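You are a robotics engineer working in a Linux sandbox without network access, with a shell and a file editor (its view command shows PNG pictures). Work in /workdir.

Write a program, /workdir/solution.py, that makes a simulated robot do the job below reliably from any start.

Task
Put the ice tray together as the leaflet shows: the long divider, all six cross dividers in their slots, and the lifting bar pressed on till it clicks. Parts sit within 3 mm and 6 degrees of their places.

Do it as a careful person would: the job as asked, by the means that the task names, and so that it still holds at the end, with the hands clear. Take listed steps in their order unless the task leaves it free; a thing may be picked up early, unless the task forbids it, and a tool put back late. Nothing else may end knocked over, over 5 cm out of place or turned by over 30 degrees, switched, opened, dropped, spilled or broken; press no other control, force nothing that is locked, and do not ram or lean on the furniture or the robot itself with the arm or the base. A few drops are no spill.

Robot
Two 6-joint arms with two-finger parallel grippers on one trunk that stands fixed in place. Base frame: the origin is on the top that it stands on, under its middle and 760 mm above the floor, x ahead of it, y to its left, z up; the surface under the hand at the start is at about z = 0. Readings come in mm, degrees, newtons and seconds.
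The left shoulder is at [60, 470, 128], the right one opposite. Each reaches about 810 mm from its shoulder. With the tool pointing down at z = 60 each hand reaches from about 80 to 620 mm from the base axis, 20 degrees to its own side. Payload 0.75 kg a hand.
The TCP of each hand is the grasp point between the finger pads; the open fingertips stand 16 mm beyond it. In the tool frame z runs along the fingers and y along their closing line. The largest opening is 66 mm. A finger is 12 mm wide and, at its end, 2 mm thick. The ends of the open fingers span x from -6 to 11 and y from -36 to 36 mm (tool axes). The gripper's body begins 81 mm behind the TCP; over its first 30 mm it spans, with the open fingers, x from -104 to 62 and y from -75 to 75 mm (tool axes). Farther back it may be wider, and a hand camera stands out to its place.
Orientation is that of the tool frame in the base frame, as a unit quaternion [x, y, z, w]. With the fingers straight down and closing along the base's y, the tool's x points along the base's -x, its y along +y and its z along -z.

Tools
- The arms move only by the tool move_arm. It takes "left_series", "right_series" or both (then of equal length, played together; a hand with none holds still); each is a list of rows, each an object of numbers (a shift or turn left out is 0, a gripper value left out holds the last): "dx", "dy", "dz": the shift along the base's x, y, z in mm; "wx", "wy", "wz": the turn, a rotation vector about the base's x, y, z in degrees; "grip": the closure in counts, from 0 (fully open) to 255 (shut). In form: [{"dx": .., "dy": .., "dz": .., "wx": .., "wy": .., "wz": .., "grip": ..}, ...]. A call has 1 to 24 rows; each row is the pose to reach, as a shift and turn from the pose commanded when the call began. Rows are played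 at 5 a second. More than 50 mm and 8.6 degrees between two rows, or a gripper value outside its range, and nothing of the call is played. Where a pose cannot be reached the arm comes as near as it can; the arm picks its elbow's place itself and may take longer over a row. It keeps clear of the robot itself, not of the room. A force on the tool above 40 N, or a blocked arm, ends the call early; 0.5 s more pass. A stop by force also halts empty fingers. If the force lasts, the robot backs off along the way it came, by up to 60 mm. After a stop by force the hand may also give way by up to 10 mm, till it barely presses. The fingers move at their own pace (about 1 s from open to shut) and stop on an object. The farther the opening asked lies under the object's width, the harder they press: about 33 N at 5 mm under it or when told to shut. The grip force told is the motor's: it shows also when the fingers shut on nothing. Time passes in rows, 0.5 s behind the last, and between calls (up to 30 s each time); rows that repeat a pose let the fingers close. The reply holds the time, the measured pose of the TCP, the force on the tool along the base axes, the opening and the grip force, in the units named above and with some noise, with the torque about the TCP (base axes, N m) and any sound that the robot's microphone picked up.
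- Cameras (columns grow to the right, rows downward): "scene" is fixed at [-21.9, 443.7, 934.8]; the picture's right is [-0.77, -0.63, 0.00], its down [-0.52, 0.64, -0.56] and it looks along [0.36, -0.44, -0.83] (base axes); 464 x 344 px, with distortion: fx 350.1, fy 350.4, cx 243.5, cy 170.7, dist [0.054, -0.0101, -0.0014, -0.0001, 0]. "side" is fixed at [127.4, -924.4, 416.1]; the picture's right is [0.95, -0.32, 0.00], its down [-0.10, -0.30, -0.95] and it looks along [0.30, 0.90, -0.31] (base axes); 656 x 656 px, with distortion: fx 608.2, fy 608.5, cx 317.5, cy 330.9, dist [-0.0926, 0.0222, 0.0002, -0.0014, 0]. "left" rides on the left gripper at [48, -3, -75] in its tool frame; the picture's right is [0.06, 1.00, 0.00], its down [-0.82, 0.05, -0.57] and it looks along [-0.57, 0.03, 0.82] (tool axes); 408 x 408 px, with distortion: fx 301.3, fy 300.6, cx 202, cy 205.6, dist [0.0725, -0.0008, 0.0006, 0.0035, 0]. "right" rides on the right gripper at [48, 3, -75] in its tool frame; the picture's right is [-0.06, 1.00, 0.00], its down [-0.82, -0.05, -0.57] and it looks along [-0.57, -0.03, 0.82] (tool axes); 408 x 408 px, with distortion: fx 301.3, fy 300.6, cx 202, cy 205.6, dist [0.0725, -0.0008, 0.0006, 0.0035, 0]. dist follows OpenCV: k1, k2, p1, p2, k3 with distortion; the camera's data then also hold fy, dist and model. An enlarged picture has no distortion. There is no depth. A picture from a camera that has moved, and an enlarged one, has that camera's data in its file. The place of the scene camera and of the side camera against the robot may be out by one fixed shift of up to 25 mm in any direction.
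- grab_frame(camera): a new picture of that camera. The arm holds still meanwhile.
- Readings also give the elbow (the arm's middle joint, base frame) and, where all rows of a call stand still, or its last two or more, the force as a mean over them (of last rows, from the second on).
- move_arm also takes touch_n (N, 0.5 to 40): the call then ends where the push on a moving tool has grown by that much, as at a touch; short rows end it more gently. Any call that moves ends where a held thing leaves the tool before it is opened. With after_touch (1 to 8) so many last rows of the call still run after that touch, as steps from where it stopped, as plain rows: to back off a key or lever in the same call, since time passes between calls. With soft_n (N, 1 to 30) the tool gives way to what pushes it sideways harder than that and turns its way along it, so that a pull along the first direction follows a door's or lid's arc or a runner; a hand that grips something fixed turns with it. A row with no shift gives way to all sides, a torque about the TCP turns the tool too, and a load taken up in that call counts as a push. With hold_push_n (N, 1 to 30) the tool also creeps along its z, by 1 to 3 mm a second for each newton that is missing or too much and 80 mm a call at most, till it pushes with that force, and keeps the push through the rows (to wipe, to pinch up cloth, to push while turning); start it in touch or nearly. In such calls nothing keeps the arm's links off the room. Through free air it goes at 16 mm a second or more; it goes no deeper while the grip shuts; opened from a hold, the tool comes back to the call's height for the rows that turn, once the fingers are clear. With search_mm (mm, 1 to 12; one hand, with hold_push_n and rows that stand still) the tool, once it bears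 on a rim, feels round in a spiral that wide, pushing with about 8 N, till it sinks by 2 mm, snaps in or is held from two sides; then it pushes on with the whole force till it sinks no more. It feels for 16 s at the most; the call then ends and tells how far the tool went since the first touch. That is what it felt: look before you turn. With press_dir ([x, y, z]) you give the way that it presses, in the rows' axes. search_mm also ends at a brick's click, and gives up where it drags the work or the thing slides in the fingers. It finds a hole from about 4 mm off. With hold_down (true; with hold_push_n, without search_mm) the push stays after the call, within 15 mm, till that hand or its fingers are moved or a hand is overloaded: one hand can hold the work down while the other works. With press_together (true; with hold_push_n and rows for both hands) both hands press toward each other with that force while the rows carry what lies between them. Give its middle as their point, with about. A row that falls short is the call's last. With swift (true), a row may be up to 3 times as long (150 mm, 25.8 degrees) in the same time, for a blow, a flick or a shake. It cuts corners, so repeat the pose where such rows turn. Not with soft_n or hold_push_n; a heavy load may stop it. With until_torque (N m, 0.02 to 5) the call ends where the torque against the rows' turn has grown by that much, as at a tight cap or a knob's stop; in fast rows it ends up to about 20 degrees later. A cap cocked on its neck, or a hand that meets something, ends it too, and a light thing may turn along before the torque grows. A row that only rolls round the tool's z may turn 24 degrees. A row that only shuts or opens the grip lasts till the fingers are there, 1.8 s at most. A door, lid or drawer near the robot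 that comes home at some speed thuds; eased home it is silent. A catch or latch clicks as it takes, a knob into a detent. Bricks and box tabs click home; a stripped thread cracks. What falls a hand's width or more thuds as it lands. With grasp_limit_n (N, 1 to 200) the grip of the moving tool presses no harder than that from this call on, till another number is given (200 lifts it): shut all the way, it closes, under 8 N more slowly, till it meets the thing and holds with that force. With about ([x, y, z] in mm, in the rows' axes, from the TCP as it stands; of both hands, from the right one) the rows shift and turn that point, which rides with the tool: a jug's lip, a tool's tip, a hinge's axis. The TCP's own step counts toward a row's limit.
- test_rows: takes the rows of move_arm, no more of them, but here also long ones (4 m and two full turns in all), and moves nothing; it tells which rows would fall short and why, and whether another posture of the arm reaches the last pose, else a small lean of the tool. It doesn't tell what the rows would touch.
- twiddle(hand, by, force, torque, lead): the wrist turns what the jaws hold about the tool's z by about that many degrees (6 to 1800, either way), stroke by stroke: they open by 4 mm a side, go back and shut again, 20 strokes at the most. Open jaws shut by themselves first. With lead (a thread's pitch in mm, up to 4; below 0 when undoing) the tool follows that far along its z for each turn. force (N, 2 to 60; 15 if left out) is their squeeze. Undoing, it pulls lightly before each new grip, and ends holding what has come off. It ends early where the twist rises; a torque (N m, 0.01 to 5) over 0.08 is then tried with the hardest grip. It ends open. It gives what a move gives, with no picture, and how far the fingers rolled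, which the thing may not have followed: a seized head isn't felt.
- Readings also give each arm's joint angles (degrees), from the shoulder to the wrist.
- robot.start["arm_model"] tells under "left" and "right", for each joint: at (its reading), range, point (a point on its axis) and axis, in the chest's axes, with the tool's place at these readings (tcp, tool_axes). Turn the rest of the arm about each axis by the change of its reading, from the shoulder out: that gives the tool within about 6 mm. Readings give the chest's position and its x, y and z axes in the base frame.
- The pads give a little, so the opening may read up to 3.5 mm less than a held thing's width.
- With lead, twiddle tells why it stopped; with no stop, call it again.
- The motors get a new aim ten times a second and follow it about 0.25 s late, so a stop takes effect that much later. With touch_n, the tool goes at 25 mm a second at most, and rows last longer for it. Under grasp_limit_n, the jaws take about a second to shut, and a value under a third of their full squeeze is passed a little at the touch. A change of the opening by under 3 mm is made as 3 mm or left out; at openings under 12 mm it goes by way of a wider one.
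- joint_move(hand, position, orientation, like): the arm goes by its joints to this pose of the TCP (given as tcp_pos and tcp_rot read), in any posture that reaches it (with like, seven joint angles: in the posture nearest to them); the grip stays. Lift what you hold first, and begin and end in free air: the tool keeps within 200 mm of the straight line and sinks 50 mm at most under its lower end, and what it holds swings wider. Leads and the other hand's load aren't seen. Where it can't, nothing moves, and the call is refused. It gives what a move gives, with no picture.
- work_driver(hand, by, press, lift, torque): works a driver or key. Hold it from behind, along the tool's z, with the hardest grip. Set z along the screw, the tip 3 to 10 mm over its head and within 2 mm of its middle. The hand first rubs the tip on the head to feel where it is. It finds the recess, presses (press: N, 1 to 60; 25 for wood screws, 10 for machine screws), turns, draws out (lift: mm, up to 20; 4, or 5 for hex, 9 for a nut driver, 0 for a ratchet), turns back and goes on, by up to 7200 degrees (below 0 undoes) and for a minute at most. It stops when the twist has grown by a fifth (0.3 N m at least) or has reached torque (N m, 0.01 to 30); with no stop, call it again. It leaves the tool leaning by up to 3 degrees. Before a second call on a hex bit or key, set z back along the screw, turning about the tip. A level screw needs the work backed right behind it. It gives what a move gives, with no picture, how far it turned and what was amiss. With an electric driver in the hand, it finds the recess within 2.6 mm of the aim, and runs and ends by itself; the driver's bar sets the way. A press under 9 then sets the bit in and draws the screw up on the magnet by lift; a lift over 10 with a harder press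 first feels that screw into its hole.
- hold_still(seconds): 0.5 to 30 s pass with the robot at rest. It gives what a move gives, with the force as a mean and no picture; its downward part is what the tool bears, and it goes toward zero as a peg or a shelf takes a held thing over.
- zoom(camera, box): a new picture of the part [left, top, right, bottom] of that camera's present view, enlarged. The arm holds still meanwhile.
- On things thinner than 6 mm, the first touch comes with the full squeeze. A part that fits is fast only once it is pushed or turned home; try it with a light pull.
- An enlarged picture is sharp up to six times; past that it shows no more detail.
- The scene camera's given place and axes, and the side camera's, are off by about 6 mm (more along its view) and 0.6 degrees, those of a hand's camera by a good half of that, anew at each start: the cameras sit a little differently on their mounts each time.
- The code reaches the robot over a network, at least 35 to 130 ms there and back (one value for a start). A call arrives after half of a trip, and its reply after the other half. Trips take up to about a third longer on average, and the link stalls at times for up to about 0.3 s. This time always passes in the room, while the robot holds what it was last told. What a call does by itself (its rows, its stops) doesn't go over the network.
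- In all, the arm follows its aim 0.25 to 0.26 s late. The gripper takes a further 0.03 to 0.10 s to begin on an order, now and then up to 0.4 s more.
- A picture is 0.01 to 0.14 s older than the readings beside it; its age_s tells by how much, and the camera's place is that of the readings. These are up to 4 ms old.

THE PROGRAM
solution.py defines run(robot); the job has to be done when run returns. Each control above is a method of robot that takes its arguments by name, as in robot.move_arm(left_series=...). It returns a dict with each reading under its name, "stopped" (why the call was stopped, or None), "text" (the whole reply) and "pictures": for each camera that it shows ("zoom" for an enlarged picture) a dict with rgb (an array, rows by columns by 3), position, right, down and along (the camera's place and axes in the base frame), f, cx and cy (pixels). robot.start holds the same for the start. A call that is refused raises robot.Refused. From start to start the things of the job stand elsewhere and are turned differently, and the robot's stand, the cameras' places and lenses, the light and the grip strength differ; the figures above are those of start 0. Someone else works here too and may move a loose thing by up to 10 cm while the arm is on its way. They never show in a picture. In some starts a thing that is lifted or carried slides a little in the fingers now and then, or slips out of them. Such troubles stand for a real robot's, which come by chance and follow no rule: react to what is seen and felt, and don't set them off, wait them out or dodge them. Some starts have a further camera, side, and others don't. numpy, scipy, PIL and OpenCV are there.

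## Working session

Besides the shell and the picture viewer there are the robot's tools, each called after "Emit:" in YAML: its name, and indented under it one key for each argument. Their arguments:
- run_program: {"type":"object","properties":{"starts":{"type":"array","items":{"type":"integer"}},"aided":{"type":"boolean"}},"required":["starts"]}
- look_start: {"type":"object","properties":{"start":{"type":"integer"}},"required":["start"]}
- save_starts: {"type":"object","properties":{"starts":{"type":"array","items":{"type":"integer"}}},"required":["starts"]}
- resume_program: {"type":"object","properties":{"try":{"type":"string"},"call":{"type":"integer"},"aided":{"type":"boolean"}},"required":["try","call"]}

Start 0 reads:
clock: 0.0
left_tcp_pos: [352.6, 397.6, 298.7]
left_tcp_rot: [0.001, 1.0, 0.001, -0.004]
left_contact_force: [0.7, 0.3, -0.5]
left_moment: [0.01, -0.01, 0.02]
left_finger_gap: 66.1
left_grip_force: 0.0
left_joint angles: [13.8, -9.4, 0.0, 87.0, 0.0, 102.9, 13.8]
left_elbow: [70.3, 468.0, 433.9]
right_tcp_pos: [290.0, 1.2, 213.0]
right_tcp_rot: [-0.001, 1.0, -0.007, -0.004]
right_contact_force: [-0.6, 1.3, 0.7]
right_moment: [0.01, 0.03, -0.01]
right_finger_gap: 66.1
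right_grip_force: 0.0
right_joint angles: [63.9, 42.2, 0.0, 27.8, 0.2, 111.0, 63.8]
right_elbow: [167.9, -249.0, 310.1]
chest position: [0.0, 0.0, 128.0]
chest axes: [[1.0, -0.0002, 0.0], [0.0002, 1.0, 0.0], [0.0, 0.0, 1.0]]
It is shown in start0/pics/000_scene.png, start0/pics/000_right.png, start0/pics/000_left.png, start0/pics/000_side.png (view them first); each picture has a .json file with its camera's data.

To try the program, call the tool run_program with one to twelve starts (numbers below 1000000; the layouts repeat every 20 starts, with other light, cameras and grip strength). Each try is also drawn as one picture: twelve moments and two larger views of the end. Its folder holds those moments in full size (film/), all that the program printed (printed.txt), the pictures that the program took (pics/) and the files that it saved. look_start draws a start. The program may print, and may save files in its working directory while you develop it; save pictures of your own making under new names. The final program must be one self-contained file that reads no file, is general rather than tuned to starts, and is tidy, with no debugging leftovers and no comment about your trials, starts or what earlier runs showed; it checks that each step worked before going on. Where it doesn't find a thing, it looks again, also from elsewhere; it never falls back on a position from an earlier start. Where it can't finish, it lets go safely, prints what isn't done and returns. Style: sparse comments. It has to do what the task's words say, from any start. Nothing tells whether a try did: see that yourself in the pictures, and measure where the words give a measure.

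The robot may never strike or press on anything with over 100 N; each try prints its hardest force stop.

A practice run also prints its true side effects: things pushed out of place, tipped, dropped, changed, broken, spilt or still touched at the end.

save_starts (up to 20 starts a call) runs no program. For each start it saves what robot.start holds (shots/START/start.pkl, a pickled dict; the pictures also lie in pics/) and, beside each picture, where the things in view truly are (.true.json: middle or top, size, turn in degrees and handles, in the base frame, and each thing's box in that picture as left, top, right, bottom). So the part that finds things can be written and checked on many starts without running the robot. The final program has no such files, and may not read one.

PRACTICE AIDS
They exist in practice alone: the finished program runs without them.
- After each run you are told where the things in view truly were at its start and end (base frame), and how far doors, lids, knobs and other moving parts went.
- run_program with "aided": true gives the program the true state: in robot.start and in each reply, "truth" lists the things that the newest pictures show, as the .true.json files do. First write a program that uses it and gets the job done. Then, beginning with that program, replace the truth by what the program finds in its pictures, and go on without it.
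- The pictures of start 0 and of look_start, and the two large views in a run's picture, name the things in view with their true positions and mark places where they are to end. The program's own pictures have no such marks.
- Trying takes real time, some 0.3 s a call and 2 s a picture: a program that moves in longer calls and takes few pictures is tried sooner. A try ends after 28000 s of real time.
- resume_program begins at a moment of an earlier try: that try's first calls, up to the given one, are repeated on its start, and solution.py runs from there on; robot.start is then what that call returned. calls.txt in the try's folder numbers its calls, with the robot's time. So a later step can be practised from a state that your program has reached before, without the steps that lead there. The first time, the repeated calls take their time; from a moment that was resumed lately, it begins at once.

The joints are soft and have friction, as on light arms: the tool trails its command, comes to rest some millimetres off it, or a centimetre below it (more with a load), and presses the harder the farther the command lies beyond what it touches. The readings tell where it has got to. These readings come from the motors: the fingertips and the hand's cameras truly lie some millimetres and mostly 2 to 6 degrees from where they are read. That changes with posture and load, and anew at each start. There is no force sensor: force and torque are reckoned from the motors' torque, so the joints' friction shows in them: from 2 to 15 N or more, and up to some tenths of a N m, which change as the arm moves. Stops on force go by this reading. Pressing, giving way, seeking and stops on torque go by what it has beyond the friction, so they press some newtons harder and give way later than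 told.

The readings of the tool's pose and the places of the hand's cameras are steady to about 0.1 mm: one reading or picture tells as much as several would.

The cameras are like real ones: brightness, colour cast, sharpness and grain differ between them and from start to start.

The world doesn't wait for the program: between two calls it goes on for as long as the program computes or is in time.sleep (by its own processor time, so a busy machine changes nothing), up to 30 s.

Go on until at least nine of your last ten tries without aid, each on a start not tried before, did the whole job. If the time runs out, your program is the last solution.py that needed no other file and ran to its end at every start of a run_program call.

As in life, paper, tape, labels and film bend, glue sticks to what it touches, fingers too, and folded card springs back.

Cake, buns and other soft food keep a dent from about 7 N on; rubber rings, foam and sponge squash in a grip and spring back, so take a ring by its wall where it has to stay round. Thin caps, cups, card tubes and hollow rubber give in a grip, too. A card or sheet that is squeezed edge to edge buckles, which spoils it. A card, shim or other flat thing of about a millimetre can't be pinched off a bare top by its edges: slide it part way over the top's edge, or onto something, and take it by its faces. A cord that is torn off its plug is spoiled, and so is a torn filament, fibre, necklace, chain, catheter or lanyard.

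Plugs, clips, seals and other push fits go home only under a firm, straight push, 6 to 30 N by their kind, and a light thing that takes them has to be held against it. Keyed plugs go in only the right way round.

```bash
cd /workdir; ls -laR . | head -50; for f in start0/pics/*.json; do echo $f; cat $f; echo; done; nproc; free -g; python3 -V
```

```text
.:
total 16
drwxr-xr-x  4 agent agent 4096 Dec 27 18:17 .
drwxr-xr-x 22 root  root  4096 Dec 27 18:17 ..
drwxr-xr-x  2 agent agent 4096 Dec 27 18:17 pics
drwxr-xr-x  3 agent agent 4096 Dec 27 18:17 start0

./pics:
total 8
drwxr-xr-x 2 agent agent 4096 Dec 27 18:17 .
drwxr-xr-x 4 agent agent 4096 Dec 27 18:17 ..

./start0:
total 12
drwxr-xr-x 3 agent agent 4096 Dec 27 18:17 .
drwxr-xr-x 4 agent agent 4096 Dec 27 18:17 ..
drwxr-xr-x 2 agent agent 4096 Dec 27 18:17 pics

./start0/pics:
total 1244
drwxr-xr-x 2 agent agent   4096 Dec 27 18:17 .
drwxr-xr-x 3 agent agent   4096 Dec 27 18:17 ..
-rw-r--r-- 1 agent agent    273 Jan  1  1970 000_left.json
-rw-r--r-- 1 agent agent 211840 Jan  1  1970 000_left.png
-rw-r--r-- 1 agent agent    272 Jan  1  1970 000_right.json
-rw-r--r-- 1 agent agent 178647 Jan  1  1970 000_right.png
-rw-r--r-- 1 agent agent    274 Jan  1  1970 000_scene.json
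-rw-r--r-- 1 agent agent 259189 Jan  1  1970 000_scene.png
-rw-r--r-- 1 agent agent    274 Jan  1  1970 000_side.json
-rw-r--r-- 1 agent agent 590524 Jan  1  1970 000_side.png
start0/pics/000_left.json
{"position": [304.6, 394.5, 373.5], "right": [-0.0604, 0.9982, 0.0013], "down": [0.8211, 0.0489, 0.5687], "along": [0.5676, 0.0354, -0.8225], "f": 301.3, "cx": 202.0, "cy": 205.6, "fy": 300.6, "dist": [0.0725, -0.0008, 0.0006, 0.0035, 0], "model": "radial", "age_s": 0.049}
start0/pics/000_right.json
{"position": [242.5, 4.9, 288.3], "right": [0.0559, 0.9983, -0.0145], "down": [0.8222, -0.0378, 0.5679], "along": [0.5663, -0.0436, -0.823], "f": 301.3, "cx": 202.0, "cy": 205.6, "fy": 300.6, "dist": [0.0725, -0.0008, 0.0006, 0.0035, 0], "model": "radial", "age_s": 0.042}
start0/pics/000_scene.json
{"position": [-21.9, 443.7, 934.8], "right": [-0.7748, -0.6322, 0.0], "down": [-0.5226, 0.6405, -0.5627], "along": [0.3558, -0.436, -0.8266], "f": 350.1, "cx": 243.5, "cy": 170.7, "fy": 350.4, "dist": [0.054, -0.0101, -0.0014, -0.0001, 0], "model": "radial", "age_s": 0.045}
start0/pics/000_side.json
{"position": [127.4, -924.4, 416.1], "right": [0.9484, -0.317, 0.0], "down": [-0.0997, -0.2983, -0.9493], "along": [0.3009, 0.9003, -0.3145], "f": 608.2, "cx": 317.5, "cy": 330.9, "fy": 608.5, "dist": [-0.0926, 0.0222, 0.0002, -0.0014, 0], "model": "radial", "age_s": 0.049}
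2
               total        used        free      shared  buff/cache   available
Mem:               3           0           3           0           0           3
Swap:              0           0           0
Python 3.13.15
```

View /workdir/start0/pics/000_scene.png

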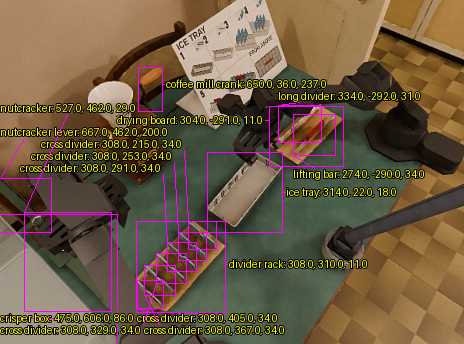

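View /workdir/start0/pics/000_right.png

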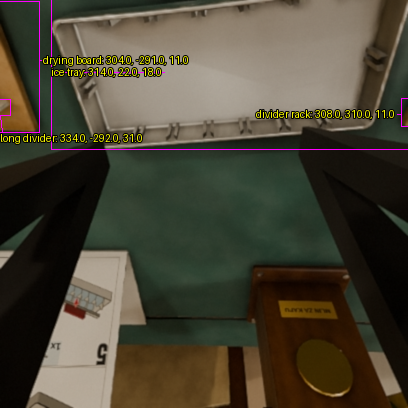

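View /workdir/start0/pics/000_left.png

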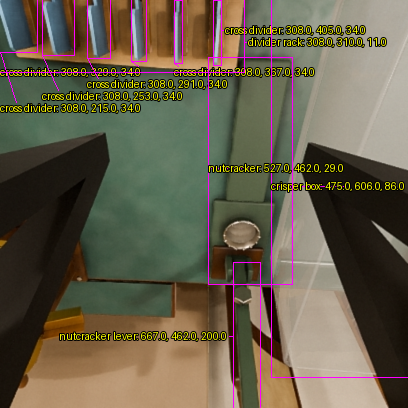

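View /workdir/start0/pics/000_side.png

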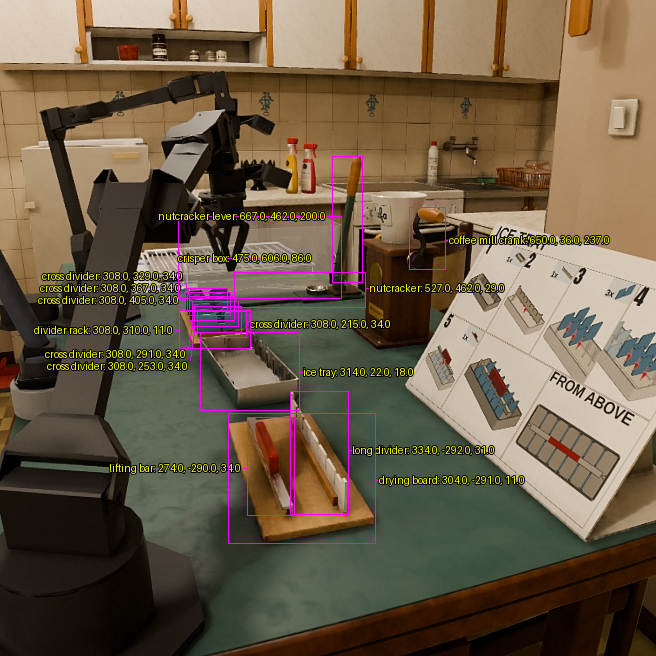

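Emit:
save_starts:
  starts: [0,1,2,3,4,5,6,7,8,9,10,11,12,13,14,15,16,17,18,19]

```text
shots/0: start.pkl, pics/000_scene.true.json, pics/000_right.true.json, pics/000_left.true.json, pics/000_side.true.json
shots/1: start.pkl, pics/000_scene.true.json, pics/000_right.true.json, pics/000_left.true.json, pics/000_side.true.json
shots/2: start.pkl, pics/000_scene.true.json, pics/000_right.true.json, pics/000_left.true.json, pics/000_side.true.json
shots/3: start.pkl, pics/000_scene.true.json, pics/000_right.true.json, pics/000_left.true.json, pics/000_side.true.json
shots/4: start.pkl, pics/000_scene.true.json, pics/000_right.true.json, pics/000_left.true.json, pics/000_side.true.json
shots/5: start.pkl, pics/000_scene.true.json, pics/000_right.true.json, pics/000_left.true.json, pics/000_side.true.json
shots/6: start.pkl, pics/000_scene.true.json, pics/000_right.true.json, pics/000_left.true.json, pics/000_side.true.json
shots/7: start.pkl, pics/000_scene.true.json, pics/000_right.true.json, pics/000_left.true.json, pics/000_side.true.json
shots/8: start.pkl, pics/000_scene.true.json, pics/000_right.true.json, pics/000_left.true.json, pics/000_side.true.json
shots/9: start.pkl, pics/000_scene.true.json, pics/000_right.true.json, pics/000_left.true.json, pics/000_side.true.json
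shots/10: start.pkl, pics/000_scene.true.json, pics/000_right.true.json, pics/000_left.true.json, pics/000_side.true.json
shots/11: start.pkl, pics/000_scene.true.json, pics/000_right.true.json, pics/000_left.true.json, pics/000_side.true.json
shots/12: start.pkl, pics/000_scene.true.json, pics/000_right.true.json, pics/000_left.true.json, pics/000_side.true.json
shots/13: start.pkl, pics/000_scene.true.json, pics/000_right.true.json, pics/000_left.true.json, pics/000_side.true.json
shots/14: start.pkl, pics/000_scene.true.json, pics/000_right.true.json, pics/000_left.true.json, pics/000_side.true.json
shots/15: start.pkl, pics/000_scene.true.json, pics/000_right.true.json, pics/000_left.true.json, pics/000_side.true.json
shots/16: start.pkl, pics/000_scene.true.json, pics/000_right.true.json, pics/000_left.true.json, pics/000_side.true.json
shots/17: start.pkl, pics/000_scene.true.json, pics/000_right.true.json, pics/000_left.true.json, pics/000_side.true.json
shots/18: start.pkl, pics/000_scene.true.json, pics/000_right.true.json, pics/000_left.true.json, pics/000_side.true.json
shots/19: start.pkl, pics/000_scene.true.json, pics/000_right.true.json, pics/000_left.true.json, pics/000_side.true.json
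```

```bash
cd /workdir; ls shots/0 shots/0/pics; cat shots/0/pics/000_scene.true.json; echo; python3 -c "
import pickle
d=pickle.load(open('shots/0/start.pkl','rb'))
for k,v in d.items():
    if k=='pictures':
        for c,p in v.items(): print(c,{a:(b if a!='rgb' else b.shape) for a,b in p.items()})
    else: print(k,v)
"; pip list 2>/dev/null
```

```text
shots/0:
pics
start.pkl

shots/0/pics:
000_left.json
000_left.png
000_left.true.json
000_right.json
000_right.png
000_right.true.json
000_scene.json
000_scene.png
000_scene.true.json
000_side.json
000_side.png
000_side.true.json
{"time_s": 0.0, "things": [{"name": "ice tray", "centre": [314.0, 22.0, 18.0], "size": [246.0, 102.0, 36.0], "yaw": -86.0, "tilt": 0, "foot_top_z": [0.0, 36.0], "box": [207, 152, 282, 232]}, {"name": "long divider", "centre": [334.0, -292.0, 31.0], "size": [239.0, 3.0, 42.0], "yaw": -92.0, "tilt": 0, "foot_top_z": [10.0, 52.0], "box": [278, 105, 321, 142]}, {"name": "cross divider", "centre": [308.0, 405.0, 34.0], "size": [95.0, 3.0, 48.0], "yaw": 0.0, "tilt": 0, "foot_top_z": [10.0, 58.0], "box": [137, 280, 163, 308]}, {"name": "cross divider", "centre": [308.0, 367.0, 34.0], "size": [95.0, 3.0, 48.0], "yaw": 0.0, "tilt": 0, "foot_top_z": [10.0, 58.0], "box": [144, 265, 175, 295]}, {"name": "cross divider", "centre": [308.0, 329.0, 34.0], "size": [95.0, 3.0, 48.0], "yaw": 0.0, "tilt": 0, "foot_top_z": [10.0, 58.0], "box": [156, 253, 186, 283]}, {"name": "cross divider", "centre": [308.0, 291.0, 34.0], "size": [95.0, 3.0, 48.0], "yaw": 0.0, "tilt": 0, "foot_top_z": [10.0, 58.0], "box": [167, 242, 196, 271]}, {"name": "cross divider", "centre": [308.0, 253.0, 34.0], "size": [95.0, 3.0, 48.0], "yaw": 0.0, "tilt": 0, "foot_top_z": [10.0, 58.0], "box": [178, 232, 206, 260]}, {"name": "cross divider",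 "centre": [308.0, 215.0, 34.0], "size": [95.0, 3.0, 48.0], "yaw": 0.0, "tilt": 0, "foot_top_z": [10.0, 58.0], "box": [188, 221, 216, 249]}, {"name": "lifting bar", "centre": [274.0, -290.0, 34.0], "size": [216.0, 12.0, 36.0], "yaw": -92.0, "tilt": 0, "foot_top_z": [16.0, 52.0], "box": [293, 114, 335, 155]}, {"name": "divider rack", "centre": [308.0, 310.0, 11.0], "size": [240.0, 120.0, 22.0], "yaw": -90.0, "tilt": 0, "foot_top_z": [0.0, 22.0], "box": [136, 221, 225, 312]}, {"name": "crisper box", "centre": [475.0, 606.0, 86.0], "size": [200.0, 400.0, 170.0], "yaw": -90.0, "tilt": 0, "foot_top_z": [0.0, 173.0], "box": [-4, 214, 117, 356]}, {"name": "nutcracker lever", "centre": [667.0, 462.0, 200.0], "handles": [[684.0, 462.0, 296.0]], "moves": "turns", "axis": [0.0, 1.0, 0.0], "pivot": [639.0, 462.0, 45.0], "now": 100.0, "shut_open": [0.0, 100.0], "box": [-2, 178, 51, 232]}, {"name": "coffee mill crank", "centre": [650.0, 36.0, 237.0], "handles": [[650.0, 18.0, 260.0]], "moves": "turns", "axis": [0.0, 1.0, 0.0], "pivot": [650.0, 68.0, 170.0], "now": 0.0, "shut_open": [0.0, 360.0], "box": [138, 67, 162, 111]}, {"name": "drying board", "centre": [304.0, -291.0, 11.0], "size": [260.0, 120.0, 22.0], "yaw": -92.0, "tilt": 0, "foot_top_z": [0.0, 22.0], "box": [269, 106, 343, 166]}, {"name": "nutcracker", "centre": [527.0, 462.0, 29.0], "size": [90.0, 345.0, 58.0], "yaw": -90.0, "tilt": 0, "foot_top_z": [0.0, 59.0], "box": [24, 212, 111, 311]}]}
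stopped None
text clock: 0.0
left_tcp_pos: [352.6, 397.6, 298.7]
left_tcp_rot: [0.001, 1.0, 0.001, -0.004]
left_contact_force: [0.7, 0.3, -0.5]
left_moment: [0.01, -0.01, 0.02]
left_finger_gap: 66.1
left_grip_force: 0.0
left_joint angles: [13.8, -9.4, 0.0, 87.0, 0.0, 102.9, 13.8]
left_elbow: [70.3, 468.0, 433.9]
right_tcp_pos: [290.0, 1.2, 213.0]
right_tcp_rot: [-0.001, 1.0, -0.007, -0.004]
right_contact_force: [-0.6, 1.3, 0.7]
right_moment: [0.01, 0.03, -0.01]
right_finger_gap: 66.1
right_grip_force: 0.0
right_joint angles: [63.9, 42.2, 0.0, 27.8, 0.2, 111.0, 63.8]
right_elbow: [167.9, -249.0, 310.1]
chest position: [0.0, 0.0, 128.0]
chest axes: [[1.0, -0.0002, 0.0], [0.0002, 1.0, 0.0], [0.0, 0.0, 1.0]]
clock 0.0
left_tcp_pos [352.6, 397.6, 298.7]
left_tcp_rot [0.001, 1.0, 0.001, -0.004]
left_contact_force [0.7, 0.3, -0.5]
left_moment [0.01, -0.01, 0.02]
left_finger_gap 66.1
left_grip_force 0.0
left_joint angles [13.8, -9.4, 0.0, 87.0, 0.0, 102.9, 13.8]
left_elbow [70.3, 468.0, 433.9]
right_tcp_pos [290.0, 1.2, 213.0]
right_tcp_rot [-0.001, 1.0, -0.007, -0.004]
right_contact_force [-0.6, 1.3, 0.7]
right_moment [0.01, 0.03, -0.01]
right_finger_gap 66.1
right_grip_force 0.0
right_joint angles [63.9, 42.2, 0.0, 27.8, 0.2, 111.0, 63.8]
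right_elbow [167.9, -249.0, 310.1]
chest position [0.0, 0.0, 128.0]
chest axes [[1.0, -0.0002, 0.0], [0.0002, 1.0, 0.0], [0.0, 0.0, 1.0]]
scene {'position': array([-21.9, 443.7, 934.8]), 'right': array([-0.7748, -0.6322,  0.    ]), 'down': array([-0.5226,  0.6405, -0.5627]), 'along': array([ 0.3558, -0.436 , -0.8266]), 'f': 350.1, 'cx': 243.5, 'cy': 170.7, 'fy': 350.4, 'dist': array([ 0.054 , -0.0101, -0.0014, -0.0001,  0.    ]), 'model': 'radial', 'age_s': 0.045, 'rgb': (344, 464, 3)}
right {'position': array([242.5,   4.9, 288.3]), 'right': array([ 0.0559,  0.9983, -0.0145]), 'down': array([ 0.8222, -0.0378,  0.5679]), 'along': array([ 0.5663, -0.0436, -0.823 ]), 'f': 301.3, 'cx': 202.0, 'cy': 205.6, 'fy': 300.6, 'dist': array([ 0.0725, -0.0008,  0.0006,  0.0035,  0.    ]), 'model': 'radial', 'age_s': 0.042, 'rgb': (408, 408, 3)}
left {'position': array([304.6, 394.5, 373.5]), 'right': array([-0.0604,  0.9982,  0.0013]), 'down': array([0.8211, 0.0489, 0.5687]), 'along': array([ 0.5676,  0.0354, -0.8225]), 'f': 301.3, 'cx': 202.0, 'cy': 205.6, 'fy': 300.6, 'dist': array([ 0.0725, -0.0008,  0.0006,  0.0035,  0.    ]), 'model': 'radial', 'age_s': 0.049, 'rgb': (408, 408, 3)}
side {'position': array([ 127.4, -924.4,  416.1]), 'right': array([ 0.9484, -0.317 ,  0.    ]), 'down': array([-0.0997, -0.2983, -0.9493]), 'along': array([ 0.3009,  0.9003, -0.3145]), 'f': 608.2, 'cx': 317.5, 'cy': 330.9, 'fy': 608.5, 'dist': array([-0.0926,  0.0222,  0.0002, -0.0014,  0.    ]), 'model': 'radial', 'age_s': 0.049, 'rgb': (656, 656, 3)}
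arm_model {'left': {'at': [13.85, -9.38, 0.0, 86.95, 0.04, 102.92, 13.77], 'range': [[-175.0, 175.0], [-104.0, 70.0], [0.0, 0.0], [2.0, 178.0], [-175.0, 175.0], [-105.0, 126.0], [-175.0, 175.0]], 'point': [[60.0, 470.0, -48.0], [60.0, 470.0, 0.0], [60.0, 470.0, 0.0], [69.6, 467.6, 305.7], [259.2, 420.9, 348.8], [354.0, 397.5, 370.3], [353.1, 397.7, 265.6]], 'axis': [[0.0, 0.0, -1.0], [0.2394, 0.9709, 0.0], [0.0, 0.0, 0.0], [0.2394, 0.9709, 0.0], [-0.9482, 0.2338, -0.2152], [0.2395, 0.9709, -0.0007], [0.0085, -0.0014, 1.0]], 'slides': [False, False, False, False, False, False, False], 'tcp': [352.4, 397.8, 170.6], 'tool_axes': [[-1.0, 0.0008, 0.0077], [0.0008, 1.0, 0.0014], [-0.0077, 0.0014, -1.0]]}, 'right': {'at': [63.94, 42.23, 0.0, 27.76, 0.18, 110.97, 63.82], 'range': [[-175.0, 175.0], [-104.0, 70.0], [0.0, 0.0], [2.0, 178.0], [-175.0, 175.0], [-105.0, 126.0], [-175.0, 175.0]], 'point': [[60.0, -470.0, -48.0], [60.0, -470.0, 0.0], [60.0, -470.0, 0.0], [167.9, -249.3, 182.2], [250.5, -80.4, 250.6], [291.8, 4.0, 284.8], [290.7, 2.5, 180.1]], 'axis': [[0.0, 0.0, 1.0], [-0.8983, 0.4393, 0.0], [0.0, 0.0, 0.0], [-0.8983, 0.4393, 0.0], [0.4128, 0.8441, 0.3423], [-0.8988, 0.4383, 0.003], [-0.01, -0.0137, -0.9999]], 'slides': [False, False, False, False, False, False, False], 'tcp': [289.9, 1.2, 85.1], 'tool_axes': [[-1.0, -0.0024, 0.0092], [-0.0025, 0.9999, -0.0136], [-0.0092, -0.0137, -0.9999]]}}
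```

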